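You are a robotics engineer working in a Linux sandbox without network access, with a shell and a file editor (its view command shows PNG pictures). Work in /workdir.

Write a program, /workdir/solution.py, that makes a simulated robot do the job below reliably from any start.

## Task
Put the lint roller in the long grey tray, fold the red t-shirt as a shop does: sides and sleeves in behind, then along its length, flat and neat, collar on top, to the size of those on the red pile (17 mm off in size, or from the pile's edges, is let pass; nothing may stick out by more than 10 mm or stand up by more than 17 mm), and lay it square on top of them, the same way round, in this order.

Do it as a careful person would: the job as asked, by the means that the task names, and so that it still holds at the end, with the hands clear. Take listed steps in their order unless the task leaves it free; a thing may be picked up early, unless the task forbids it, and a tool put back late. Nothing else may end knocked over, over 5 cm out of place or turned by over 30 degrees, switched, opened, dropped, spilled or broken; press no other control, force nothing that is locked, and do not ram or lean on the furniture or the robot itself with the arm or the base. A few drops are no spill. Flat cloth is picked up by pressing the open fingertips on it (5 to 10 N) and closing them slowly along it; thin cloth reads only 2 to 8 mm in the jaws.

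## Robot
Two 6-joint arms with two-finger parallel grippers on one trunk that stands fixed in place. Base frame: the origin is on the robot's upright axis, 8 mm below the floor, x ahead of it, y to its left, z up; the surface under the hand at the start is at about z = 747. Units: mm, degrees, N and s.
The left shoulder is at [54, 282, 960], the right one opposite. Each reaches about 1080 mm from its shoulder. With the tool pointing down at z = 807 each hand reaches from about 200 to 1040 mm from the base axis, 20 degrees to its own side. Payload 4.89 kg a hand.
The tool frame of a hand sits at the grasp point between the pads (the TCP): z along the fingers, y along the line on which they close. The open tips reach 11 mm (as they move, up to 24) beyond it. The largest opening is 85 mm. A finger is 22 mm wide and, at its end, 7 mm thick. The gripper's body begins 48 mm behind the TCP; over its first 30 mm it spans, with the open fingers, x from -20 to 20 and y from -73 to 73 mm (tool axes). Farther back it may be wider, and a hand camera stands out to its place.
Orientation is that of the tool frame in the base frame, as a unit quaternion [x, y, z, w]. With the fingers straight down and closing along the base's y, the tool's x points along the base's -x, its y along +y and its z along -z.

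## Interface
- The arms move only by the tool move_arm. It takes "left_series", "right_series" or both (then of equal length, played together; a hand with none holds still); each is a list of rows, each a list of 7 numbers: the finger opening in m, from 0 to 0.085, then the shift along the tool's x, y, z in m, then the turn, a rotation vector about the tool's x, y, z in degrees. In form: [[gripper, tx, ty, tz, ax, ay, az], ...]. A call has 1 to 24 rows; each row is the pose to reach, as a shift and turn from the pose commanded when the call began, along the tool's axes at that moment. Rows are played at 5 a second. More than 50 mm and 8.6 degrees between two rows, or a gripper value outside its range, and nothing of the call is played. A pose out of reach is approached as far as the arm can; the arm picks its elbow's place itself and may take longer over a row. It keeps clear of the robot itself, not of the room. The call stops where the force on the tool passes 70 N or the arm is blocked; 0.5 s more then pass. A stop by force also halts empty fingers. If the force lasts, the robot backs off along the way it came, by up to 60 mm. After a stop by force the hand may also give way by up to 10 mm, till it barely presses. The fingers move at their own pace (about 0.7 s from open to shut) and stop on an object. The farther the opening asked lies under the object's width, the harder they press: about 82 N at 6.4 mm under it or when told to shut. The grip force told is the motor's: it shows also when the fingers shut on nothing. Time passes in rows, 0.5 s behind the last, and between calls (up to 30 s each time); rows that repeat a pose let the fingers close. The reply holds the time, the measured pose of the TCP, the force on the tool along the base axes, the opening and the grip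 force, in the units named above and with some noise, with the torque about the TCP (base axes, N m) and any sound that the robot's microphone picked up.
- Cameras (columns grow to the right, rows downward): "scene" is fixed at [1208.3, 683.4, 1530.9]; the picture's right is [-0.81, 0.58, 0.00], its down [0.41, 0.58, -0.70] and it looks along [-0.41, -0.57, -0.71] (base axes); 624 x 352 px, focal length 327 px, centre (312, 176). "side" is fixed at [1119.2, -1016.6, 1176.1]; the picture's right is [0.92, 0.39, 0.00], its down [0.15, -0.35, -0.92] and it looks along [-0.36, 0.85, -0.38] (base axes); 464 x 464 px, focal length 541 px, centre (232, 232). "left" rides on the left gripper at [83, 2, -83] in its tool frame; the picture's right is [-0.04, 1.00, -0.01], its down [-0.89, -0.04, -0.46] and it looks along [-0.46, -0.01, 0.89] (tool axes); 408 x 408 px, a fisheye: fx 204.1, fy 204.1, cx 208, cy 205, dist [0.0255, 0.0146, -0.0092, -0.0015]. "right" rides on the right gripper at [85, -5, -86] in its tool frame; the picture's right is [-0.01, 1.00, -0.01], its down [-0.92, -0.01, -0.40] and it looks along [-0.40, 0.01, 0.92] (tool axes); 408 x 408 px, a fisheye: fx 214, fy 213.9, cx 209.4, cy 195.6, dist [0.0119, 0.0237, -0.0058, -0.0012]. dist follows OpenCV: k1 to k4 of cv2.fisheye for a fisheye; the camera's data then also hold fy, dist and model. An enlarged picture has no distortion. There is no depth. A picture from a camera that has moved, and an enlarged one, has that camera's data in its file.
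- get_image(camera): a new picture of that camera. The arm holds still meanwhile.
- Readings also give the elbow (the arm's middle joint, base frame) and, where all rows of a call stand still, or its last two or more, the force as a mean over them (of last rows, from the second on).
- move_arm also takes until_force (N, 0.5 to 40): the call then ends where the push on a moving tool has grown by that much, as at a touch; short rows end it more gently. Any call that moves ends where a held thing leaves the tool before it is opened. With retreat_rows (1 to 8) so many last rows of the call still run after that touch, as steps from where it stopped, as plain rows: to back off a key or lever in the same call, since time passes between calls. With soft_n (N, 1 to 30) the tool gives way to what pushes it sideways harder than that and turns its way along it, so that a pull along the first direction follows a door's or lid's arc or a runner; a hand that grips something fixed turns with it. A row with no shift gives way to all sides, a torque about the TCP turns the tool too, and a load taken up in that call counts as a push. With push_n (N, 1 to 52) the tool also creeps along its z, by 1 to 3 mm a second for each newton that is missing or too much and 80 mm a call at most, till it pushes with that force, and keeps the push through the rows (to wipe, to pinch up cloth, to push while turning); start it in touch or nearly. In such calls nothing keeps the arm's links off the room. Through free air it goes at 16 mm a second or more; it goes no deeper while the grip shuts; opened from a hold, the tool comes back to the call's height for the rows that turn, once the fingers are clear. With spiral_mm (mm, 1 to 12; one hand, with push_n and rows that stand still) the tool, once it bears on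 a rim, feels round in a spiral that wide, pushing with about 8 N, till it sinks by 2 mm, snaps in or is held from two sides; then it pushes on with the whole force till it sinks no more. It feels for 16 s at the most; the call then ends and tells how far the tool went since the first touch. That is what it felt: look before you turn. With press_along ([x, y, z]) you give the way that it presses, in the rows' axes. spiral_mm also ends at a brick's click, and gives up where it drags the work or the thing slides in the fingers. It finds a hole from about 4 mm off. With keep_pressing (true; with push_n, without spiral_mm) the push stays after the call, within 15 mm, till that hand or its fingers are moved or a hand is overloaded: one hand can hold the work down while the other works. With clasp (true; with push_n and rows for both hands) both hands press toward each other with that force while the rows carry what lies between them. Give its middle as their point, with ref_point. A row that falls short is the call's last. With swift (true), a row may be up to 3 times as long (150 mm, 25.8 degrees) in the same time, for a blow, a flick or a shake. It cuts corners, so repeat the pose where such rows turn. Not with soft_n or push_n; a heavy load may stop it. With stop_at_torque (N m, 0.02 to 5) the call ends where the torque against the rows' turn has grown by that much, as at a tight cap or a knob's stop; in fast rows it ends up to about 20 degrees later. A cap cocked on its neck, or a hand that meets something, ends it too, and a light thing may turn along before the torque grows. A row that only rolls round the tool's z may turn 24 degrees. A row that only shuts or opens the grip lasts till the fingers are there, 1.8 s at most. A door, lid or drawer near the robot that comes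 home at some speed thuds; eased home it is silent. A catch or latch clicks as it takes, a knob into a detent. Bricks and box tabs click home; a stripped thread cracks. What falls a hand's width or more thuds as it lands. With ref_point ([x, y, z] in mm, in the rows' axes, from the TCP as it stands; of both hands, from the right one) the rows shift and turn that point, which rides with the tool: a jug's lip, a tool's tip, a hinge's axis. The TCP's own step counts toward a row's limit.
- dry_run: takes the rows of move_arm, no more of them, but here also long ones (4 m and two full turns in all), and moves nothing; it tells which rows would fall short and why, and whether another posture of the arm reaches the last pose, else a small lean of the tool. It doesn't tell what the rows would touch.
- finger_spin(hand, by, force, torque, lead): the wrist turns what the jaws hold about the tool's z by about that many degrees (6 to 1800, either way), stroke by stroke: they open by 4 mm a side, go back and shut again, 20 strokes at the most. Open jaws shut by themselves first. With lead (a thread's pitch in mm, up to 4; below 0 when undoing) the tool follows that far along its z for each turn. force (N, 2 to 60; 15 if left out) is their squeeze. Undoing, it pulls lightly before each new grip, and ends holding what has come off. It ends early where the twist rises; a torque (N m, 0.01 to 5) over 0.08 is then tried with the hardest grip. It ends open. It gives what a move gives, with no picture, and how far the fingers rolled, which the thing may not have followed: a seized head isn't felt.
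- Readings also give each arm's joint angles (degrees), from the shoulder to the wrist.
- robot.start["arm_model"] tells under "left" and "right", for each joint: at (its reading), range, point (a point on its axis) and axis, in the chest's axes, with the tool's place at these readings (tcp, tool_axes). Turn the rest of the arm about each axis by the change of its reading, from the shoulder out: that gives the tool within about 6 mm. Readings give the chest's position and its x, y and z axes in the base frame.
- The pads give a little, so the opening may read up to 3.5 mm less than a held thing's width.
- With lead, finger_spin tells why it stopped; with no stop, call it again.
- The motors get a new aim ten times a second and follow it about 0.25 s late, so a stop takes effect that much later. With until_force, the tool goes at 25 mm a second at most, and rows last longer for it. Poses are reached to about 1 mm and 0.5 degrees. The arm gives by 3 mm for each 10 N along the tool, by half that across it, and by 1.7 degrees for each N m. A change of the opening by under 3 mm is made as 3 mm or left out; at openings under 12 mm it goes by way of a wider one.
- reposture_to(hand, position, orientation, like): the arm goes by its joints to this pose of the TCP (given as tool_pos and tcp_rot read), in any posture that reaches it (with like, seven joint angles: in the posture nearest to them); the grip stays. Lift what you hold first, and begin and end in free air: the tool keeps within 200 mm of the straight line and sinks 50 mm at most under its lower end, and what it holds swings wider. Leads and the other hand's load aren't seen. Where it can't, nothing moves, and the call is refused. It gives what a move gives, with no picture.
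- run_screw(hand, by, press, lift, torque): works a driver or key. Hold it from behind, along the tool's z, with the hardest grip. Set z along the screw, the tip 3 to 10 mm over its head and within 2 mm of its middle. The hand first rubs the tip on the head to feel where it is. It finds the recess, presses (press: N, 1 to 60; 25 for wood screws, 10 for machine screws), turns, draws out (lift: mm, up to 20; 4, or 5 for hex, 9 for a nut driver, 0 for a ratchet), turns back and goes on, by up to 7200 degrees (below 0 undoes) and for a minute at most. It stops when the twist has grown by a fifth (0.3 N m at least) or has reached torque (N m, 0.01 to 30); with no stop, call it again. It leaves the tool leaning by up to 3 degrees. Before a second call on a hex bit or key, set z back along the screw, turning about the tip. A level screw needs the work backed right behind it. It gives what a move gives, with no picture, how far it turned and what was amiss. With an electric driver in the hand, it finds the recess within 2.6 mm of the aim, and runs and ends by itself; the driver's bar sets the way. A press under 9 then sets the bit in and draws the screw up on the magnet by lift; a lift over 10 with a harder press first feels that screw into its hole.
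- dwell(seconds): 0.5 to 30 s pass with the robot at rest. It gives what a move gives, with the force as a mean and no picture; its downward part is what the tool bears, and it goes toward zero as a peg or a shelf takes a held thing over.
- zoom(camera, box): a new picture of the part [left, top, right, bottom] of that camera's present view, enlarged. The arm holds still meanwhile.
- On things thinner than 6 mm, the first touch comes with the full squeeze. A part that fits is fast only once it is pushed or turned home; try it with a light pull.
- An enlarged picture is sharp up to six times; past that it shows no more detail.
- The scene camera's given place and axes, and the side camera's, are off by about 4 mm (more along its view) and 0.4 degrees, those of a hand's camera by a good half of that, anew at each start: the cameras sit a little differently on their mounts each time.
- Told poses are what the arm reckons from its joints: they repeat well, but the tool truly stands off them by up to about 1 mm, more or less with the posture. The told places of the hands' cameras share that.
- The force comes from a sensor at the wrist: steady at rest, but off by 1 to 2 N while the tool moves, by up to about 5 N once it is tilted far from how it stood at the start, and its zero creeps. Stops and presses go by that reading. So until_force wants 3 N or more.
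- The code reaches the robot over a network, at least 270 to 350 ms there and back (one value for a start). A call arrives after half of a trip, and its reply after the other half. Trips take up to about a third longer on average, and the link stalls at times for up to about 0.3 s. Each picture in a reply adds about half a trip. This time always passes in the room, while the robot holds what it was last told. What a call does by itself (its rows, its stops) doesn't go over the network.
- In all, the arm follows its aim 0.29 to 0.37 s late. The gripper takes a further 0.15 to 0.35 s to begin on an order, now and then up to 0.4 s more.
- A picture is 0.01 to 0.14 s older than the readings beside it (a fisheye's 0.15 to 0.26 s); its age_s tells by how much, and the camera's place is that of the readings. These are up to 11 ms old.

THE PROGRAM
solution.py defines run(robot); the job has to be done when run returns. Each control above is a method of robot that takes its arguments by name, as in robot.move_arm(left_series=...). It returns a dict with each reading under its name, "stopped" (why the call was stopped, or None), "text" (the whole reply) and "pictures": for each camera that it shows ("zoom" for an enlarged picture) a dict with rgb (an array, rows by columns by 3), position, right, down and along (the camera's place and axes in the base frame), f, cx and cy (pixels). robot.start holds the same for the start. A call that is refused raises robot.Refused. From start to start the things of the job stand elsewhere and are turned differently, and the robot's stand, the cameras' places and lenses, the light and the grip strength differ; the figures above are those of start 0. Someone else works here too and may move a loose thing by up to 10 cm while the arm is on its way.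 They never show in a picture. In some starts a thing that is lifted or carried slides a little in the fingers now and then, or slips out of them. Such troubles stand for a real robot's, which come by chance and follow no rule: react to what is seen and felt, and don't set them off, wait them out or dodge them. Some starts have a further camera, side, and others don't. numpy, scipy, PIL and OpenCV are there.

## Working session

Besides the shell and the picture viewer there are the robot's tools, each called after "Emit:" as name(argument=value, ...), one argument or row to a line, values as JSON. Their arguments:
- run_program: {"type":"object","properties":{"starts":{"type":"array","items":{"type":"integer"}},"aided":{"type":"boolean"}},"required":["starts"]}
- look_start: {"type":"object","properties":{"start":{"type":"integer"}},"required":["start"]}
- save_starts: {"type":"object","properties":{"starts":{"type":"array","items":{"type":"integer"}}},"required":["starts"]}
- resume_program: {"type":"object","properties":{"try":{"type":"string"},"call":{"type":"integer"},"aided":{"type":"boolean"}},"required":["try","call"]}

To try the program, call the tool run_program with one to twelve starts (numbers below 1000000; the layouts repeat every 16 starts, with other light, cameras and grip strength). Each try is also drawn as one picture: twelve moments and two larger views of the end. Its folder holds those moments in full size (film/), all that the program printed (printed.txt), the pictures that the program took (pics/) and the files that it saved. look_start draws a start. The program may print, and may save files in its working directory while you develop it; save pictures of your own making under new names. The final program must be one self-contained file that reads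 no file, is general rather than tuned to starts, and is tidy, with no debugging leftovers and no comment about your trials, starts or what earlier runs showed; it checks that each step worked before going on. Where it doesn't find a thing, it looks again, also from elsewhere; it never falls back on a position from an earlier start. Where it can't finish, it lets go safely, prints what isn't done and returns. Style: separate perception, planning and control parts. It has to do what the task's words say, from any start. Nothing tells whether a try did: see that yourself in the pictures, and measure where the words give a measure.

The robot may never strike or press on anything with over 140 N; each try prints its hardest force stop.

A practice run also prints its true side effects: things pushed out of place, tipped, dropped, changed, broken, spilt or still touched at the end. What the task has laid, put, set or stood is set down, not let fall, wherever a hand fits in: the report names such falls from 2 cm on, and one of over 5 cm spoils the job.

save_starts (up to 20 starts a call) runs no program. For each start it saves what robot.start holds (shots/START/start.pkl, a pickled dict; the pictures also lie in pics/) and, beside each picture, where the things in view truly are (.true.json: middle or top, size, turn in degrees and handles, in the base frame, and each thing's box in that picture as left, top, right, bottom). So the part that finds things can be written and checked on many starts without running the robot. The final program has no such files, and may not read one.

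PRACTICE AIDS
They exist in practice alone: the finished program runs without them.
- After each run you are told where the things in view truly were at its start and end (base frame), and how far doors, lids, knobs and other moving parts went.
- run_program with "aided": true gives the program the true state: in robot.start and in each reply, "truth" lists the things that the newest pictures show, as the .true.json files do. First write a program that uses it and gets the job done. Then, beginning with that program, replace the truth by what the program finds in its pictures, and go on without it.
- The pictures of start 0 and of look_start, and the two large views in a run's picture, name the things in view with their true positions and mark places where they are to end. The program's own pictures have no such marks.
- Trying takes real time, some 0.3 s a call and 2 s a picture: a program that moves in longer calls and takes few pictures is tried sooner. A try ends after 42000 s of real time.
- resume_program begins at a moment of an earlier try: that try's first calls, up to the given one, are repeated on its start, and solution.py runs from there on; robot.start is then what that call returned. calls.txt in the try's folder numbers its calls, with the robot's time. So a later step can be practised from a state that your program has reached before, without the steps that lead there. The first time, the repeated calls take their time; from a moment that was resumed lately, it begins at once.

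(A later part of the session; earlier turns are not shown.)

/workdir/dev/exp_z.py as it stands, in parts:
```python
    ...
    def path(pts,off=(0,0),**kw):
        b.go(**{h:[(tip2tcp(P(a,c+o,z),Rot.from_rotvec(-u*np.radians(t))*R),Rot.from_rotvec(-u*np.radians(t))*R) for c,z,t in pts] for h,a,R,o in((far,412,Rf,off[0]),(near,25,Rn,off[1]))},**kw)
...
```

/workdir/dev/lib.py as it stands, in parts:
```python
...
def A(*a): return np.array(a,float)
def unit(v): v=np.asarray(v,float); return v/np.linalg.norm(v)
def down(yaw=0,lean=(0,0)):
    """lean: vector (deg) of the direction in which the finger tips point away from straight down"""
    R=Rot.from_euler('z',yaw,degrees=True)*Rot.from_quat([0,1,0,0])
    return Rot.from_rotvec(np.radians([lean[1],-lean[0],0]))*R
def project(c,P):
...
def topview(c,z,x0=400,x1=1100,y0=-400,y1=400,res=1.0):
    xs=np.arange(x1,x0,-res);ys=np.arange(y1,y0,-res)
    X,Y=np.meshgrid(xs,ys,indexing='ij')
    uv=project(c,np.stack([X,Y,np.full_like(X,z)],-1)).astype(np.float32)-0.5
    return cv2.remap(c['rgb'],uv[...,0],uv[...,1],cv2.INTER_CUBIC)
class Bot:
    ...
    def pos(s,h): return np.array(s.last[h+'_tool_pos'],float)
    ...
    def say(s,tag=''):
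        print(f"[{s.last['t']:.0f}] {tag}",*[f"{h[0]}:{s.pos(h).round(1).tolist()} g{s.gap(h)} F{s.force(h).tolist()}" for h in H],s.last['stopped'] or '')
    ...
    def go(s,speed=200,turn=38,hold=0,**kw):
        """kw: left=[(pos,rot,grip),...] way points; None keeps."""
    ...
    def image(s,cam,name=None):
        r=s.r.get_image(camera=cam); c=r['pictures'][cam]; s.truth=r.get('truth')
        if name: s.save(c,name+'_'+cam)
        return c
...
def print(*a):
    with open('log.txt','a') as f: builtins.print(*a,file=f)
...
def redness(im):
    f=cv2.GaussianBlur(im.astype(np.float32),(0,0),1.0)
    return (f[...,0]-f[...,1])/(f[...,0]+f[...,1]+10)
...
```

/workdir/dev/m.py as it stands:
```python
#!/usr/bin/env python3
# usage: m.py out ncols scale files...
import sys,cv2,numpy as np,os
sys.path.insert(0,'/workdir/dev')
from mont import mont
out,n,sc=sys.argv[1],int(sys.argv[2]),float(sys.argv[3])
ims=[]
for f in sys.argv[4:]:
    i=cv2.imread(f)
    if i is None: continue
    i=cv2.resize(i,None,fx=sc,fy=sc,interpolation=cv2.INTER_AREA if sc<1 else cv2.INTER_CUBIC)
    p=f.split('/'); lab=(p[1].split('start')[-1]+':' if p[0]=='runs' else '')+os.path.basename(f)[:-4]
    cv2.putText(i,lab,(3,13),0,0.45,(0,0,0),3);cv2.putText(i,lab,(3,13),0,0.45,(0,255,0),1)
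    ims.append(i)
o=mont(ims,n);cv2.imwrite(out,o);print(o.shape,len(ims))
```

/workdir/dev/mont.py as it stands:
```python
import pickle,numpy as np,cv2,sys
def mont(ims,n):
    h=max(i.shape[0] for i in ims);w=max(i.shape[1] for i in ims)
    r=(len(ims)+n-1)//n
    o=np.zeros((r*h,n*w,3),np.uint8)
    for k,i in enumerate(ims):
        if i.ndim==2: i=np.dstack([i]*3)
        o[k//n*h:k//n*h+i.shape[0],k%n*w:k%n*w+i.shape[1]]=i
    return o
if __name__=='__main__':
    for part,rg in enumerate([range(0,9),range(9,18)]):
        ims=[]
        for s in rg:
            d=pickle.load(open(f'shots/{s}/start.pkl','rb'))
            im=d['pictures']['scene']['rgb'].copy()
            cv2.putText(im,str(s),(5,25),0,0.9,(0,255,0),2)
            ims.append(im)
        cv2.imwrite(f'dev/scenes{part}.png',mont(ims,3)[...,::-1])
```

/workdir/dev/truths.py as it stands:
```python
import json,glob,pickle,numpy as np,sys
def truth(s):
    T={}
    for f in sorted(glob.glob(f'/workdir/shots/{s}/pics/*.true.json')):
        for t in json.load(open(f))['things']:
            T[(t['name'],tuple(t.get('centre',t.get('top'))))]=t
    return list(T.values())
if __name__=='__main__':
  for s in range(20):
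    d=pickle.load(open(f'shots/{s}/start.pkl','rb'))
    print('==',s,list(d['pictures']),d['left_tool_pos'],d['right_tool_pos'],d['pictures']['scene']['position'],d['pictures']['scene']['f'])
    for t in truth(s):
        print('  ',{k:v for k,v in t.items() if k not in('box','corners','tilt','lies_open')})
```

View /tmp/a.png

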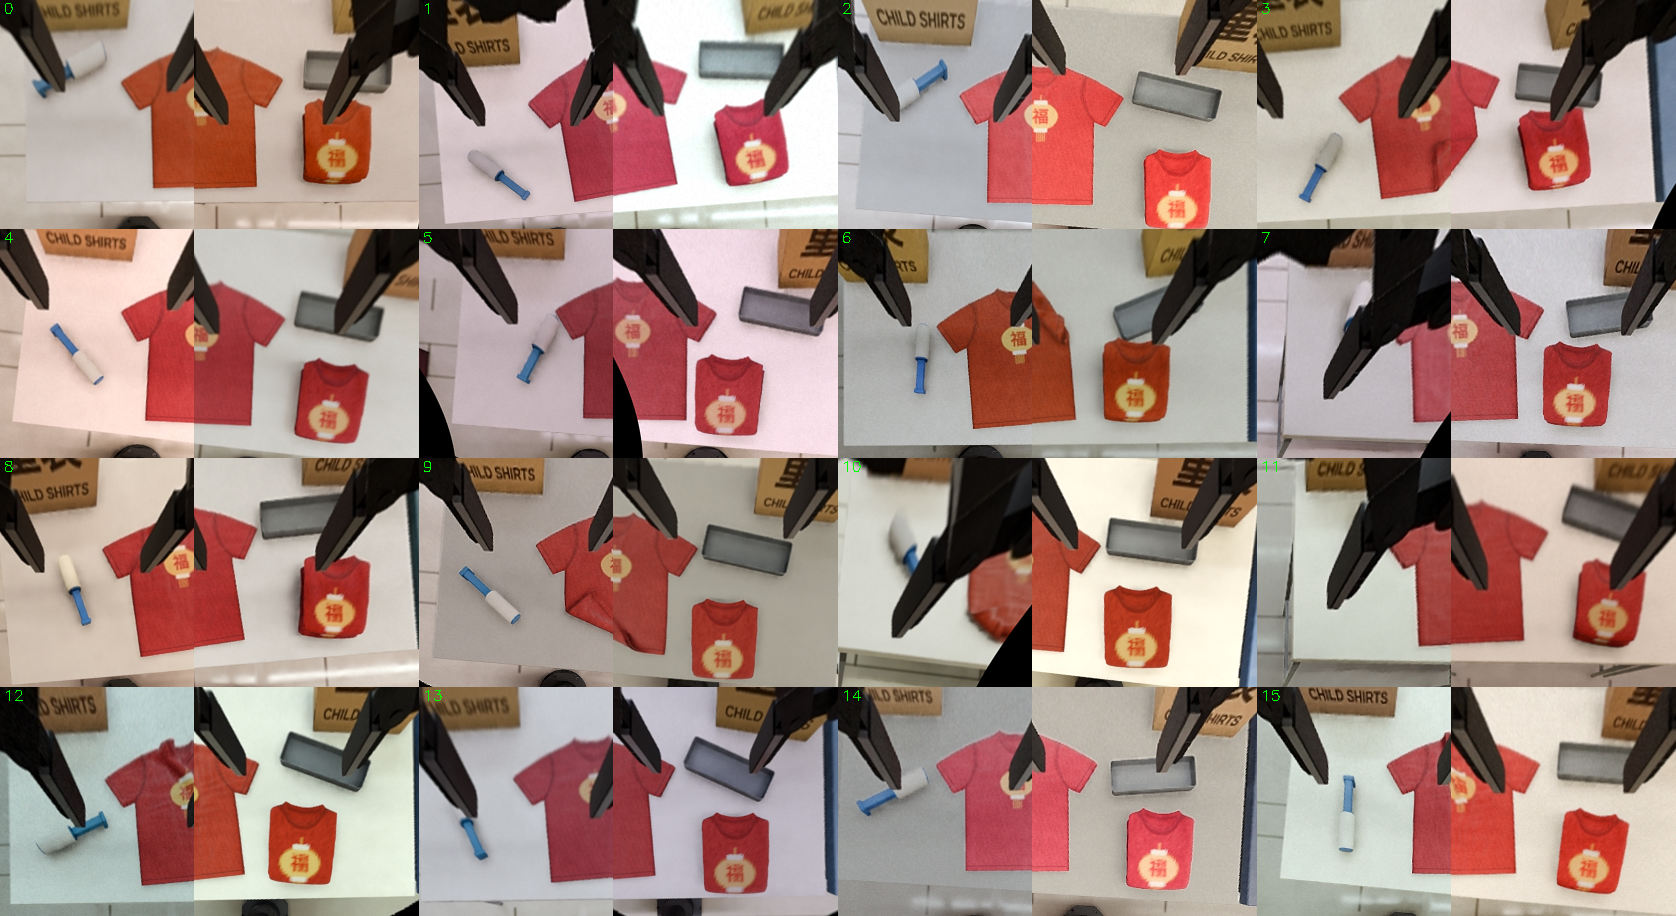

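```bash
cd /workdir; python3 - <<E
import pickle,numpy as np
for s in range(20):
    d=pickle.load(open(f'shots/{s}/start.pkl','rb'))
    print(s,np.round(d['left_tool_pos']),np.round(d['left_tcp_rot'],2),np.round(d['right_tool_pos']),np.round(d['right_tcp_rot'],2))
print([ (j['at'],j['range']) for j in d['arm_model']['left']['joints']] if 'joints' in d['arm_model']['left'] else d['arm_model']['left'])
print(d['arm_model']['right'])
E
cat > solution.py <<E
import sys; sys.path.insert(0,'/workdir/dev')
from lib import *
def run(robot):
    b=Bot(robot); R=down(0); D={}
    def zoom(h,p,rad):
        c=b.image(h); q=project(c,np.array(p)+rad*A([1,0,0],[-1,0,0],[0,1,0],[0,-1,0]))
        lo,hi=np.clip(q.min(0),0,408),np.clip(q.max(0),0,408)
        return c,robot.zoom(camera=h,box=[int(lo[0]),int(lo[1]),int(hi[0]),int(hi[1])])['pictures']['zoom'],b.truth
    b.go(**{h:[(A(*b.pos(h)[:2],max(1000,b.pos(h)[2])),),(A(800,s*330,1100),R,85)] for h,s in zip(H,(1,-1))},speed=240); b.say('survey')
    T={}
    for h in H:
        D['s_'+h]=b.image(h); T.update({t['name']:t for t in b.truth[::-1]})
    p=T['lint roller']['centre']; q=T['roller tray']['top']; zt=T['lint roller']['foot_top_z'][0]
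    b.go(left=(A(min(p[0]+60,930),p[1],zt+230),R),right=(A(min(q[0]+40,930),q[1],zt+270),R),speed=240); b.say('hover')
    D['roller']=zoom('left',p,170); D['tray']=zoom('right',q,190)
    q=T['folded red t-shirt']['centre']; p=T['red t-shirt']['centre']
    b.go(left=(A(p[0]+60,p[1],zt+360),R),right=(A(q[0]+85,q[1],zt+330),R),speed=240); b.say('hover')
    D['pile']=zoom('right',q,170); D['shirt']=zoom('left',p,290); D['zt']=zt
    pickle.dump(D,open('D.pkl','wb'))
E
```

```text
0 [ 651.  260. 1013.] [-0.  1. -0.  0.] [ 568. -271. 1004.] [0. 1. 0. 0.]
1 [583. 260. 976.] [0. 1. 0. 0.] [ 588. -300. 1014.] [-0.  1.  0.  0.]
2 [596. 270. 975.] [0. 1. 0. 0.] [ 697. -293. 1039.] [0. 1. 0. 0.]
3 [ 534.  350. 1050.] [0. 1. 0. 0.] [ 540. -151. 1048.] [0. 1. 0. 0.]
4 [ 658.  273. 1059.] [0. 1. 0. 0.] [ 595. -256. 1042.] [0. 1. 0. 0.]
5 [ 629.  116. 1015.] [ 0.  1. -0.  0.] [ 641. -455. 1037.] [0. 1. 0. 0.]
6 [ 655.  247. 1019.] [ 0.  1.  0. -0.] [ 567. -194. 1029.] [0. 1. 0. 0.]
7 [ 405.  589. 1043.] [0. 1. 0. 0.] [ 623. -393. 1005.] [0. 1. 0. 0.]
8 [ 623.  337. 1002.] [0. 1. 0. 0.] [ 580. -203. 1041.] [0. 1. 0. 0.]
9 [666. 236. 998.] [0. 1. 0. 0.] [ 708. -384. 1028.] [0. 1. 0. 0.]
10 [ 388.  627. 1004.] [0. 1. 0. 0.] [ 673. -310. 1000.] [-0.  1.  0.  0.]
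11 [ 411.  582. 1114.] [0. 1. 0. 0.] [ 483. -284. 1079.] [0. 1. 0. 0.]
12 [ 525.  199. 1001.] [0. 1. 0. 0.] [ 700. -332. 1000.] [0. 1. 0. 0.]
13 [ 504.  246. 1055.] [0. 1. 0. 0.] [ 730. -302.  988.] [0. 1. 0. 0.]
14 [ 602.  256. 1062.] [0. 1. 0. 0.] [ 652. -246. 1051.] [0. 1. 0. 0.]
15 [ 619.  232. 1044.] [0. 1. 0. 0.] [ 580. -348. 1065.] [0. 1. 0. 0.]
16 [ 401.  598. 1038.] [0. 1. 0. 0.] [ 622. -287. 1035.] [0. 1. 0. 0.]
17 [587. 278. 974.] [0. 1. 0. 0.] [ 572. -191.  985.] [-0.  1.  0.  0.]
18 [635. 217. 983.] [-0.  1. -0. -0.] [ 664. -317. 1017.] [0. 1. 0. 0.]
19 [530. 280. 974.] [-0.  1. -0.  0.] [ 512. -227. 1050.] [0. 1. 0. 0.]
{'at': [0.75, 2.38, 0.0, 113.2, 115.72, 89.91, 0.88], 'range': [[-170.0, 170.0], [-95.0, 112.0], [0.0, 0.0], [2.0, 164.0], [-66.0, 273.0], [-170.0, 170.0], [-175.0, 175.0]], 'point': [[60.0, 420.0, 0.0], [58.2, 282.0, 0.0], [58.2, 282.0, 0.0], [77.6, 412.8, 424.6], [431.1, 408.1, 255.4], [429.5, 281.1, 255.4], [529.7, 279.7, 155.6]], 'axis': [[0.0, 0.0, -1.0], [0.0131, 0.9999, 0.0], [0.0, 0.0, 0.0], [0.0131, 0.9999, 0.0], [-0.0131, -0.9999, 0.0], [0.9999, -0.0131, 0.0024], [-0.0024, 0.0017, 1.0]], 'slides': [False, False, False, False, False, False, False], 'tcp': [530.0, 279.4, 13.6], 'tool_axes': [[-1.0, -0.0022, -0.0024], [-0.0022, 1.0, -0.0017], [0.0024, -0.0017, -1.0]]}
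{'at': [7.32, -1.0, 0.0, 104.72, 103.74, 89.99, 7.31], 'range': [[-170.0, 170.0], [-95.0, 112.0], [0.0, 0.0], [2.0, 164.0], [-66.0, 273.0], [-170.0, 170.0], [-175.0, 175.0]], 'point': [[60.0, -420.0, 0.0], [42.4, -283.1, 0.0], [42.4, -283.1, 0.0], [51.8, -414.0, 424.9], [429.5, -365.5, 331.9], [413.3, -239.5, 331.9], [512.5, -226.8, 231.9]], 'axis': [[0.0, 0.0, 1.0], [-0.1273, 0.9919, 0.0], [0.0, 0.0, 0.0], [-0.1273, 0.9919, 0.0], [0.1273, -0.9919, 0.0], [-0.9919, -0.1273, -0.0001], [0.0001, 0.0002, -1.0]], 'slides': [False, False, False, False, False, False, False], 'tcp': [512.5, -226.8, 89.9], 'tool_axes': [[-1.0, -0.0001, -0.0001], [-0.0001, 1.0, 0.0002], [0.0001, 0.0002, -1.0]]}
```

Emit:
run_program(
  starts=[195,198,200,201,202,204,207,197,192,203],
  aided=true,
)

```text
start 195: the program ran to its end; ended at 14 s after 13 calls; force stops 0; side effects: none; picture: runs/009_start195/film.png
truly, at the start (base frame, mm): lint roller middle [599.0, 416.0, 753.0], turned -118.0 degrees; roller tray top [867.0, -334.0, 735.0], turned -97.0 degrees; red t-shirt middle [766.0, 94.0, 734.0], its own corners (two of the hem, then the upper outer ends) [[512.0, 225.0, 733.0], [682.0, 47.0, 737.0], [907.0, -146.0, 733.0], [844.0, 355.0, 733.0]], the middle of its top edge [963.0, 115.0, 733.0], 98% lying open; folded red t-shirt middle [660.0, -309.0, 783.0], turned -82.0 degrees; folded red t-shirt middle [661.0, -304.0, 762.0], turned -80.0 degrees; folded red t-shirt middle [668.0, -311.0, 741.0], turned -83.0 degrees; long grey tray middle [867.0, -334.0, 743.0], turned -97.0 degrees
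truly, at the end (base frame, mm): lint roller middle [599.0, 416.0, 753.0], turned -118.0 degrees; roller tray top [867.0, -334.0, 735.0], turned -97.0 degrees; red t-shirt middle [766.0, 94.0, 734.0], its own corners (two of the hem, then the upper outer ends) [[512.0, 225.0, 733.0], [682.0, 47.0, 737.0], [907.0, -146.0, 733.0], [844.0, 355.0, 733.0]], the middle of its top edge [963.0, 115.0, 733.0], 98% lying open; folded red t-shirt middle [660.0, -309.0, 783.0], turned -82.0 degrees; folded red t-shirt middle [661.0, -304.0, 762.0], turned -80.0 degrees; folded red t-shirt middle [668.0, -311.0, 741.0], turned -83.0 degrees; long grey tray middle [867.0, -334.0, 743.0], turned -97.0 degrees; child shirts carton middle [1085.0, -445.0, 828.0], turned -79.0 degrees

start 198: the program ran to its end; ended at 12 s after 13 calls; force stops 0; side effects: none; picture: runs/009_start198/film.png
truly, at the start (base frame, mm): lint roller middle [723.0, 353.0, 754.0], turned -93.0 degrees; roller tray top [872.0, -389.0, 737.0], turned -68.0 degrees; red t-shirt middle [752.0, 50.0, 737.0], its own corners (two of the hem, then the upper outer ends) [[513.0, 192.0, 735.0], [539.0, -139.0, 735.0], [853.0, -97.0, 748.0], [852.0, 304.0, 736.0]], the middle of its top edge [956.0, 57.0, 735.0], 96% lying open; folded red t-shirt middle [646.0, -310.0, 785.0], turned -93.0 degrees; folded red t-shirt middle [644.0, -312.0, 764.0], turned -91.0 degrees; folded red t-shirt middle [650.0, -320.0, 743.0], turned -94.0 degrees
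truly, at the end (base frame, mm): lint roller middle [723.0, 353.0, 754.0], turned -93.0 degrees; roller tray top [872.0, -389.0, 737.0], turned -68.0 degrees; red t-shirt middle [752.0, 50.0, 737.0], its own corners (two of the hem, then the upper outer ends) [[513.0, 192.0, 735.0], [539.0, -139.0, 735.0], [853.0, -97.0, 748.0], [852.0, 304.0, 736.0]], the middle of its top edge [956.0, 57.0, 735.0], 96% lying open; folded red t-shirt middle [646.0, -310.0, 785.0], turned -93.0 degrees; folded red t-shirt middle [644.0, -312.0, 764.0], turned -91.0 degrees; folded red t-shirt middle [650.0, -320.0, 743.0], turned -94.0 degrees; long grey tray middle [872.0, -389.0, 745.0], turned -68.0 degrees; child shirts carton middle [1064.0, -483.0, 836.0], turned -83.0 degrees

start 200: the program ran to its end; ended at 13 s after 13 calls; force stops 0; side effects: none; picture: runs/009_start200/film.png
truly, at the start (base frame, mm): lint roller middle [711.0, 377.0, 765.0], turned -70.0 degrees; roller tray top [940.0, -331.0, 748.0], turned -83.0 degrees; red t-shirt middle [769.0, 39.0, 747.0], its own corners (two of the hem, then the upper outer ends) [[516.0, 172.0, 746.0], [567.0, -158.0, 747.0], [923.0, -187.0, 746.0], [865.0, 287.0, 745.0]], the middle of its top edge [958.0, 65.0, 762.0], 100% lying open; folded red t-shirt middle [685.0, -410.0, 796.0], turned -93.0 degrees; folded red t-shirt middle [684.0, -416.0, 775.0], turned -92.0 degrees; folded red t-shirt middle [690.0, -424.0, 754.0], turned -95.0 degrees
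truly, at the end (base frame, mm): lint roller middle [711.0, 377.0, 765.0], turned -70.0 degrees; roller tray top [940.0, -331.0, 748.0], turned -83.0 degrees; red t-shirt middle [769.0, 39.0, 747.0], its own corners (two of the hem, then the upper outer ends) [[516.0, 172.0, 746.0], [567.0, -158.0, 747.0], [923.0, -187.0, 746.0], [865.0, 287.0, 745.0]], the middle of its top edge [958.0, 65.0, 762.0], 100% lying open; folded red t-shirt middle [685.0, -410.0, 796.0], turned -93.0 degrees; folded red t-shirt middle [684.0, -416.0, 775.0], turned -92.0 degrees; folded red t-shirt middle [690.0, -424.0, 754.0], turned -95.0 degrees; long grey tray middle [940.0, -331.0, 757.0], turned -83.0 degrees; child shirts carton middle [1124.0, -473.0, 839.0], turned -89.0 degrees

start 201: the program ran to its end; ended at 12 s after 13 calls; force stops 0; side effects: none; picture: runs/009_start201/film.png
truly, at the start (base frame, mm): lint roller middle [704.0, 385.0, 760.0], turned 137.0 degrees; roller tray top [847.0, -425.0, 742.0], turned -103.0 degrees; red t-shirt middle [766.0, -12.0, 742.0], its own corners (two of the hem, then the upper outer ends) [[719.0, 66.0, 757.0], [524.0, -167.0, 743.0], [869.0, -264.0, 741.0], [877.0, 241.0, 741.0]], the middle of its top edge [961.0, -13.0, 740.0], 94% lying open; folded red t-shirt middle [583.0, -360.0, 790.0], turned -93.0 degrees; folded red t-shirt middle [584.0, -358.0, 769.0], turned -91.0 degrees; folded red t-shirt middle [589.0, -365.0, 748.0], turned -94.0 degrees; long grey tray middle [847.0, -425.0, 751.0], turned -103.0 degrees
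truly, at the end (base frame, mm): lint roller middle [704.0, 385.0, 760.0], turned 137.0 degrees; roller tray top [847.0, -425.0, 742.0], turned -103.0 degrees; red t-shirt middle [766.0, -12.0, 742.0], its own corners (two of the hem, then the upper outer ends) [[719.0, 66.0, 757.0], [524.0, -167.0, 743.0], [869.0, -264.0, 741.0], [877.0, 241.0, 741.0]], the middle of its top edge [961.0, -13.0, 740.0], 94% lying open; folded red t-shirt middle [583.0, -360.0, 790.0], turned -93.0 degrees; folded red t-shirt middle [584.0, -358.0, 769.0], turned -91.0 degrees; folded red t-shirt middle [589.0, -365.0, 748.0], turned -94.0 degrees; long grey tray middle [847.0, -425.0, 751.0], turned -103.0 degrees

start 202: the program ran to its end; ended at 12 s after 13 calls; force stops 0; side effects: none; picture: runs/009_start202/film.png
truly, at the start (base frame, mm): lint roller middle [798.0, 410.0, 758.0], turned -66.0 degrees; roller tray top [866.0, -378.0, 740.0], turned -98.0 degrees; red t-shirt middle [776.0, 45.0, 739.0], its own corners (two of the hem, then the upper outer ends) [[641.0, 146.0, 754.0], [533.0, -102.0, 738.0], [874.0, -213.0, 739.0], [902.0, 290.0, 738.0]], the middle of its top edge [977.0, 33.0, 738.0], 100% lying open; folded red t-shirt middle [610.0, -330.0, 788.0], turned -92.0 degrees; folded red t-shirt middle [611.0, -327.0, 767.0], turned -91.0 degrees; folded red t-shirt middle [617.0, -335.0, 746.0], turned -94.0 degrees
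truly, at the end (base frame, mm): lint roller middle [798.0, 410.0, 758.0], turned -66.0 degrees; roller tray top [866.0, -378.0, 740.0], turned -98.0 degrees; red t-shirt middle [776.0, 45.0, 739.0], its own corners (two of the hem, then the upper outer ends) [[641.0, 146.0, 754.0], [533.0, -102.0, 738.0], [874.0, -213.0, 739.0], [902.0, 290.0, 738.0]], the middle of its top edge [977.0, 33.0, 738.0], 100% lying open; folded red t-shirt middle [610.0, -330.0, 788.0], turned -92.0 degrees; folded red t-shirt middle [611.0, -327.0, 767.0], turned -91.0 degrees; folded red t-shirt middle [617.0, -335.0, 746.0], turned -94.0 degrees; long grey tray middle [866.0, -378.0, 749.0], turned -98.0 degrees; child shirts carton middle [1003.0, -514.0, 830.0], turned -98.0 degrees

start 204: the program ran to its end; ended at 13 s after 13 calls; force stops 0; side effects: none; picture: runs/009_start204/film.png
truly, at the start (base frame, mm): lint roller middle [671.0, 373.0, 765.0], turned 26.0 degrees; roller tray top [898.0, -414.0, 747.0], turned -110.0 degrees; red t-shirt middle [763.0, 28.0, 746.0], its own corners (two of the hem, then the upper outer ends) [[518.0, 169.0, 745.0], [552.0, -163.0, 745.0], [910.0, -200.0, 745.0], [860.0, 280.0, 745.0]], the middle of its top edge [952.0, 61.0, 745.0], 100% lying open; folded red t-shirt middle [648.0, -343.0, 795.0], turned -95.0 degrees; folded red t-shirt middle [646.0, -347.0, 774.0], turned -94.0 degrees; folded red t-shirt middle [652.0, -355.0, 753.0], turned -96.0 degrees; long grey tray middle [898.0, -414.0, 755.0], turned -110.0 degrees
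truly, at the end (base frame, mm): lint roller middle [671.0, 373.0, 765.0], turned 26.0 degrees; roller tray top [898.0, -414.0, 747.0], turned -110.0 degrees; red t-shirt middle [763.0, 28.0, 746.0], its own corners (two of the hem, then the upper outer ends) [[518.0, 169.0, 745.0], [552.0, -163.0, 745.0], [910.0, -200.0, 745.0], [860.0, 280.0, 745.0]], the middle of its top edge [952.0, 61.0, 745.0], 100% lying open; folded red t-shirt middle [648.0, -343.0, 795.0], turned -95.0 degrees; folded red t-shirt middle [646.0, -347.0, 774.0], turned -94.0 degrees; folded red t-shirt middle [652.0, -355.0, 753.0], turned -96.0 degrees; long grey tray middle [898.0, -414.0, 755.0], turned -110.0 degrees; child shirts carton middle [1073.0, -520.0, 847.0], turned -92.0 degrees

start 207: the program ran to its end; ended at 12 s after 13 calls; force stops 0; side effects: none; picture: runs/009_start207/film.png
truly, at the start (base frame, mm): lint roller middle [733.0, 326.0, 769.0], turned 88.0 degrees; roller tray top [893.0, -474.0, 751.0], turned -95.0 degrees; red t-shirt middle [786.0, -39.0, 750.0], its own corners (two of the hem, then the upper outer ends) [[555.0, 125.0, 749.0], [559.0, -209.0, 749.0], [912.0, -277.0, 749.0], [906.0, 201.0, 749.0]], the middle of its top edge [979.0, -21.0, 749.0], 100% lying open; folded red t-shirt middle [617.0, -436.0, 799.0], turned -100.0 degrees; folded red t-shirt middle [615.0, -439.0, 778.0], turned -99.0 degrees; folded red t-shirt middle [620.0, -448.0, 757.0], turned -102.0 degrees; long grey tray middle [893.0, -474.0, 760.0], turned -95.0 degrees
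truly, at the end (base frame, mm): lint roller middle [733.0, 326.0, 769.0], turned 88.0 degrees; roller tray top [893.0, -474.0, 751.0], turned -95.0 degrees; red t-shirt middle [786.0, -39.0, 750.0], its own corners (two of the hem, then the upper outer ends) [[555.0, 125.0, 749.0], [559.0, -209.0, 749.0], [912.0, -277.0, 749.0], [906.0, 201.0, 749.0]], the middle of its top edge [979.0, -21.0, 749.0], 100% lying open; folded red t-shirt middle [617.0, -436.0, 799.0], turned -100.0 degrees; folded red t-shirt middle [615.0, -439.0, 778.0], turned -99.0 degrees; folded red t-shirt middle [620.0, -448.0, 757.0], turned -102.0 degrees; long grey tray middle [893.0, -474.0, 760.0], turned -95.0 degrees; child shirts carton middle [1045.0, -621.0, 840.0], turned -97.0 degrees

start 197: the program ran to its end; ended at 13 s after 13 calls; force stops 0; side effects: none; picture: runs/009_start197/film.png
truly, at the start (base frame, mm): lint roller middle [746.0, 235.0, 751.0], turned -117.0 degrees; roller tray top [874.0, -539.0, 734.0], turned -101.0 degrees; red t-shirt middle [773.0, -73.0, 733.0], its own corners (two of the hem, then the upper outer ends) [[543.0, 96.0, 732.0], [539.0, -237.0, 733.0], [885.0, -327.0, 733.0], [890.0, 178.0, 733.0]], the middle of its top edge [975.0, -75.0, 732.0], 100% lying open; folded red t-shirt middle [614.0, -381.0, 782.0], turned -94.0 degrees; folded red t-shirt middle [616.0, -379.0, 761.0], turned -93.0 degrees; folded red t-shirt middle [619.0, -387.0, 740.0], turned -95.0 degrees; long grey tray middle [874.0, -539.0, 742.0], turned -101.0 degrees
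truly, at the end (base frame, mm): lint roller middle [746.0, 235.0, 751.0], turned -117.0 degrees; roller tray top [874.0, -539.0, 734.0], turned -101.0 degrees; red t-shirt middle [773.0, -73.0, 733.0], its own corners (two of the hem, then the upper outer ends) [[543.0, 96.0, 732.0], [539.0, -237.0, 733.0], [885.0, -327.0, 733.0], [890.0, 178.0, 733.0]], the middle of its top edge [975.0, -75.0, 732.0], 100% lying open; folded red t-shirt middle [614.0, -381.0, 782.0], turned -94.0 degrees; folded red t-shirt middle [616.0, -379.0, 761.0], turned -93.0 degrees; folded red t-shirt middle [619.0, -387.0, 740.0], turned -95.0 degrees; long grey tray middle [874.0, -539.0, 742.0], turned -101.0 degrees; child shirts carton middle [1027.0, -663.0, 827.0], turned -89.0 degrees

start 192: the program ran to its end; ended at 12 s after 13 calls; force stops 0; side effects: none; picture: runs/009_start192/film.png
truly, at the start (base frame, mm): lint roller middle [896.0, 390.0, 771.0], turned -151.0 degrees; roller tray top [903.0, -479.0, 751.0], turned -93.0 degrees; red t-shirt middle [781.0, -26.0, 750.0], its own corners (two of the hem, then the upper outer ends) [[545.0, 134.0, 749.0], [554.0, -199.0, 750.0], [902.0, -276.0, 750.0], [889.0, 229.0, 750.0]], the middle of its top edge [984.0, -21.0, 749.0], 100% lying open; folded red t-shirt middle [674.0, -428.0, 799.0], turned -92.0 degrees; folded red t-shirt middle [672.0, -429.0, 778.0], turned -91.0 degrees; folded red t-shirt middle [678.0, -437.0, 757.0], turned -93.0 degrees
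truly, at the end (base frame, mm): lint roller middle [896.0, 390.0, 771.0], turned -151.0 degrees; roller tray top [903.0, -479.0, 751.0], turned -93.0 degrees; red t-shirt middle [781.0, -26.0, 750.0], its own corners (two of the hem, then the upper outer ends) [[545.0, 134.0, 749.0], [554.0, -199.0, 750.0], [902.0, -276.0, 750.0], [889.0, 229.0, 750.0]], the middle of its top edge [984.0, -21.0, 749.0], 100% lying open; folded red t-shirt middle [674.0, -428.0, 799.0], turned -92.0 degrees; long grey tray middle [903.0, -479.0, 760.0], turned -93.0 degrees; folded red t-shirt middle [672.0, -429.0, 778.0], turned -91.0 degrees; folded red t-shirt middle [678.0, -437.0, 757.0], turned -93.0 degrees; child shirts carton middle [1112.0, 363.0, 842.0], turned -88.0 degrees; child shirts carton middle [1114.0, -587.0, 842.0], turned -87.0 degrees

start 203: the program ran to its end; ended at 11 s after 13 calls; force stops 0; side effects: none; picture: runs/009_start203/film.png
truly, at the start (base frame, mm): lint roller middle [897.0, 307.0, 763.0], turned -114.0 degrees; roller tray top [939.0, -487.0, 746.0], turned -108.0 degrees; red t-shirt middle [789.0, -55.0, 744.0], its own corners (two of the hem, then the upper outer ends) [[550.0, 101.0, 744.0], [565.0, -231.0, 744.0], [915.0, -302.0, 745.0], [892.0, 202.0, 745.0]], the middle of its top edge [992.0, -46.0, 744.0], 100% lying open; folded red t-shirt middle [659.0, -476.0, 794.0], turned -99.0 degrees; folded red t-shirt middle [658.0, -481.0, 773.0], turned -97.0 degrees; folded red t-shirt middle [663.0, -489.0, 752.0], turned -100.0 degrees
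truly, at the end (base frame, mm): lint roller middle [897.0, 307.0, 763.0], turned -114.0 degrees; roller tray top [939.0, -487.0, 746.0], turned -108.0 degrees; red t-shirt middle [789.0, -55.0, 744.0], its own corners (two of the hem, then the upper outer ends) [[550.0, 101.0, 744.0], [565.0, -231.0, 744.0], [915.0, -302.0, 745.0], [892.0, 202.0, 745.0]], the middle of its top edge [992.0, -46.0, 744.0], 100% lying open; long grey tray middle [939.0, -487.0, 754.0], turned -108.0 degrees; child shirts carton middle [1116.0, 319.0, 839.0], turned -89.0 degrees; folded red t-shirt middle [659.0, -476.0, 794.0], turned -99.0 degrees; folded red t-shirt middle [658.0, -481.0, 773.0], turned -97.0 degrees; child shirts carton middle [1096.0, -603.0, 839.0], turned -91.0 degrees; folded red t-shirt middle [663.0, -489.0, 752.0], turned -100.0 degrees
```

```bash
cd /workdir; grep -h -v survey runs/009_*/log.txt | grep -v "hover" | head; python3 - <<E
import sys; sys.path.insert(0,'dev')
from truths import *
from lib import topview
from mont import mont
import cv2
ims=[];im2=[]
for s in [195, 198, 200, 201, 202, 204, 207, 197, 192, 203]:
    D=pickle.load(open(f'runs/009_start{s}/D.pkl','rb')); zt=D['zt']
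    for k,name,z,r in (('roller','lint roller',20,150),('tray','long grey tray',20,190),('pile','folded red t-shirt',55,150)):
        p=[t for t in D[k][2] if t['name']==name][0]['centre']
        ims.append(cv2.resize(topview(D[k][1],zt+z,p[0]-r,p[0]+r,p[1]-r,p[1]+r,1)[...,::-1],(160,160),interpolation=cv2.INTER_AREA))
    p=[t for t in D['shirt'][2] if t['name']=='red t-shirt'][0]['centre']; r=300
    im2.append(topview(D['shirt'][1],zt+2,p[0]-r,p[0]+r,p[1]-r,p[1]+r,1.6)[...,::-1])
cv2.imwrite('/tmp/a.png',mont(ims[0::3]+ims[1::3]+ims[2::3],10)); cv2.imwrite('/tmp/b.png',mont(im2[:8],4))
E
```

```text
(no output)
```

View /tmp/a.png

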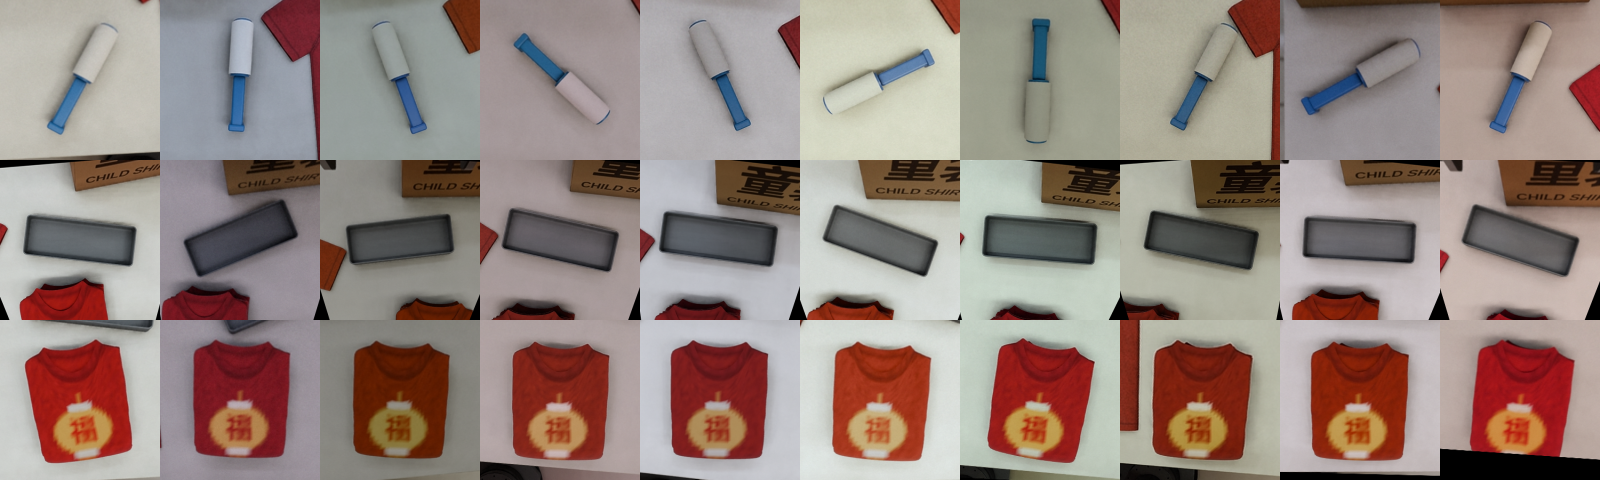

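View /tmp/b.png

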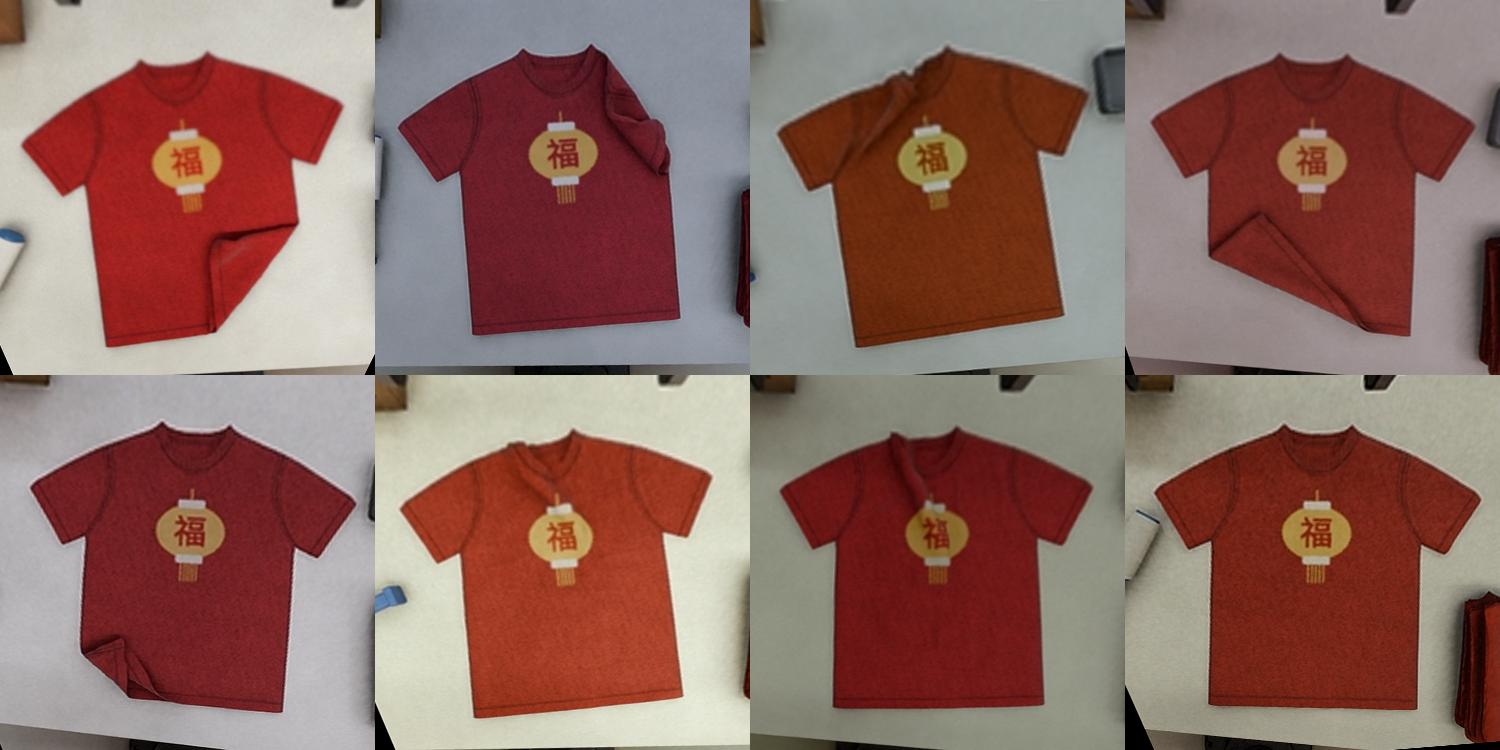

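```bash
cd /workdir; for s in 2 50 66 130 178 34; do grep -E "^(rev|carry)" runs/008_start$s/log.txt | cut -c1-125; done; python3 dev/m.py /tmp/a.png 4 0.75 runs/008_start{2,66,130,178}/v*_carry_side.png runs/008_start{2,66,130,178}/v*_set_side.png
```

```text
rev own [[-3, -36, 120], [-8, 56, 3], [328, 157, 5], [344, -17, 35]] neck [429, -36, 84] top 187.0 corn [[328, 157], [-8, 56]
carry own [[177, 91, 100], [187, -55, 95], [133, 31, 95], [145, -6, 94]] neck [197, -9, 92] top 172.0 corn [[181, 105], [17, 
rev own [[0, -38, 120], [-6, 55, 3], [331, 158, 5], [349, -18, 37]] neck [432, -38, 83] top 187.0 corn [[331, 158], [-6, 55],
carry own [[174, 84, 112], [183, -47, 99], [134, 25, 96], [153, -7, 100]] neck [213, -17, 103] top 176.0 corn [[192, 106], [1
rev own [[-2, -38, 122], [-4, 53, 1], [334, 153, 2], [346, -17, 34]] neck [429, -32, 94] top 188.0 corn [[334, 153], [-4, 53]
carry own [[173, 81, 110], [177, -51, 100], [135, 24, 104], [136, -19, 114]] neck [190, -6, 91] top 172.0 corn [[172, 99], [1
rev own [[-2, -38, 121], [-7, 54, 2], [328, 158, 4], [346, -20, 35]] neck [430, -37, 82] top 187.0 corn [[328, 158], [-7, 54]
carry own [[176, 73, 115], [184, -50, 99], [123, 42, 112], [144, -22, 117]] neck [195, -15, 107] top 170.0 corn [[177, 100], 
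rev own [[-1, -39, 124], [-3, 46, 3], [333, 149, 5], [346, -20, 37]] neck [431, -33, 97] top 189.0 corn [[333, 149], [-3, 46]
carry own [[187, 69, 124], [183, -61, 112], [131, 42, 132], [139, -21, 124]] neck [203, -5, 114] top 177.0 corn [[176, 97], [
rev own [[0, -36, 123], [-3, 50, 2], [334, 152, 4], [350, -18, 36]] neck [432, -37, 90] top 188.0 corn [[334, 152], [-3, 50],
carry own [[173, 73, 112], [180, -26, 123], [140, 21, 88], [143, -16, 106]] neck [198, -15, 96] top 174.0 corn [[176, 98], [2
(696, 1392, 3) 8
```

View /tmp/a.png

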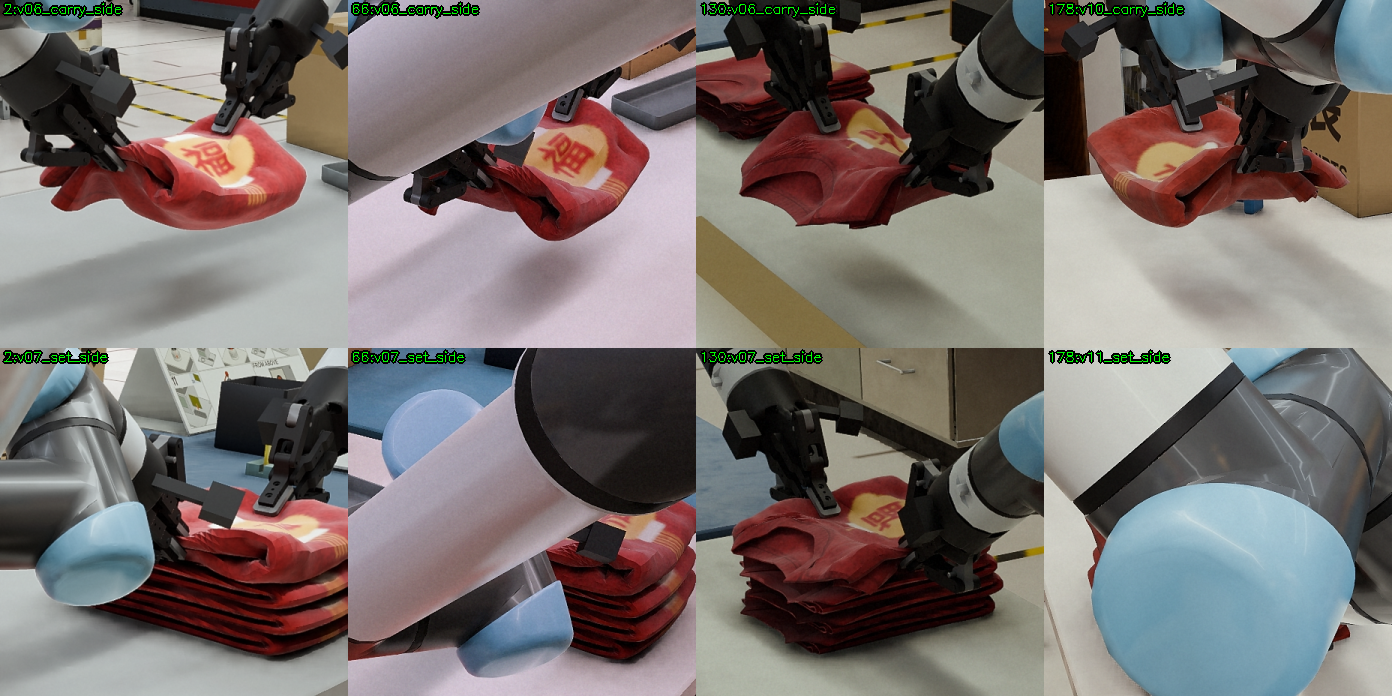

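```bash
cd /workdir; python3 - <<E
import sys; sys.path.insert(0,'dev')
from lib import *
from builtins import print
for s in [197,192,203]:
    D=pickle.load(open(f'runs/009_start{s}/D.pkl','rb')); zt=D['zt']
    sh=[t for t in D['shirt'][2] if t['name']=='red t-shirt'][0]; p=sh['centre']; C=np.array(sh['own_corners']); r=300
    v=unit(C[0]-C[1]+C[3]-C[2])[:2]; u=A(v[1],-v[0]); O=(C[0]+C[1])[:2]/2
    im=topview(D['shirt'][1],zt+2,p[0]-r,p[0]+r,p[1]-r,p[1]+r,1)
    m=(redness(im)>0.22).astype(np.uint8)
    c=max(cv2.findContours(m,cv2.RETR_EXTERNAL,cv2.CHAIN_APPROX_NONE)[0],key=cv2.contourArea)
    q=cv2.approxPolyDP(c,1.6,True)[:,0]; P=np.stack([p[0]+r-q[:,1],p[1]+r-q[:,0]],1)-O
    print(np.stack([P@u,P@v],1).round().astype(int).tolist())
    f=np.zeros_like(m); cv2.drawContours(f,[c],0,1,-1); i,j=np.nonzero(cv2.morphologyEx(ndi.binary_fill_holes(f&~m&1).astype(np.uint8),cv2.MORPH_OPEN,np.ones((5,5)))); P=np.stack([p[0]+r-i,p[1]+r-j],1)-O; print(' print',(P@u).mean(),(P@v).mean(),(P@u).min(),(P@u).max())
print({k:(v if k!='rgb' else v.shape) for k,v in D['shirt'][1].items()}); print({k:(v if k!='rgb' else v.shape) for k,v in D['shirt'][0].items()})
E
```

```text
[[348, 249], [340, 253], [255, 201], [253, 196], [266, 166], [264, 162], [43, 164], [4, 163], [2, 121], [-1, -150], [2, -168], [259, -171], [263, -173], [263, -177], [249, -208], [253, -216], [334, -266], [339, -265], [348, -257], [402, -164], [439, -74], [450, -62], [442, -47], [437, -31], [436, 8], [443, 36], [451, 46], [449, 51], [436, 68], [401, 159], [378, 203]]
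 print 280.0362146296672 -5.426916578825386 227.91688455936358 332.11485849402675
[[340, -258], [353, -241], [402, -156], [435, -72], [448, -52], [442, -43], [437, -29], [435, 5], [440, 39], [449, 56], [439, 67], [401, 163], [349, 252], [341, 259], [332, 256], [252, 205], [264, 175], [261, 168], [3, 168], [0, 161], [0, -35], [-3, -116], [-1, -162], [259, -164], [264, -168], [264, -172], [251, -199], [251, -209], [271, -220], [332, -259]]
 print 278.96831935157246 -0.48047595900599593 225.35656049258793 332.66080120227207
[[344, -262], [357, -245], [404, -161], [439, -73], [453, -54], [443, -39], [439, -22], [439, 22], [443, 39], [452, 55], [439, 72], [405, 158], [380, 204], [351, 250], [339, 261], [252, 207], [249, 200], [263, 171], [260, 167], [0, 166], [-4, 157], [-5, 134], [-2, -65], [-4, -127], [-2, -167], [0, -169], [73, -167], [240, -167], [262, -169], [264, -174], [250, -206], [251, -214], [257, -220], [275, -227], [337, -266]]
 print 279.09263236760785 -3.5816843751933205 227.7648271679483 330.79480979236513
{'position': array([ 821.9,  189. , 1097.3]), 'right': array([-0.0657,  0.9976, -0.0234]), 'down': array([0.9301, 0.0697, 0.3608]), 'along': array([ 0.3615,  0.0019, -0.9324]), 'f': 168.3, 'cx': 360.7, 'cy': 360.7, 'age_s': 0.189, 'rgb': (408, 408, 3)}
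{'position': array([ 821.9,  189. , 1097.3]), 'right': array([-0.0657,  0.9976, -0.0234]), 'down': array([0.9301, 0.0697, 0.3608]), 'along': array([ 0.3615,  0.0019, -0.9324]), 'f': 218.5, 'cx': 201.5, 'cy': 201.6, 'fy': 218.4, 'dist': array([ 0.0199,  0.0085, -0.0055, -0.0017]), 'model': 'fisheye', 'age_s': 0.196, 'rgb': (408, 408, 3)}
```

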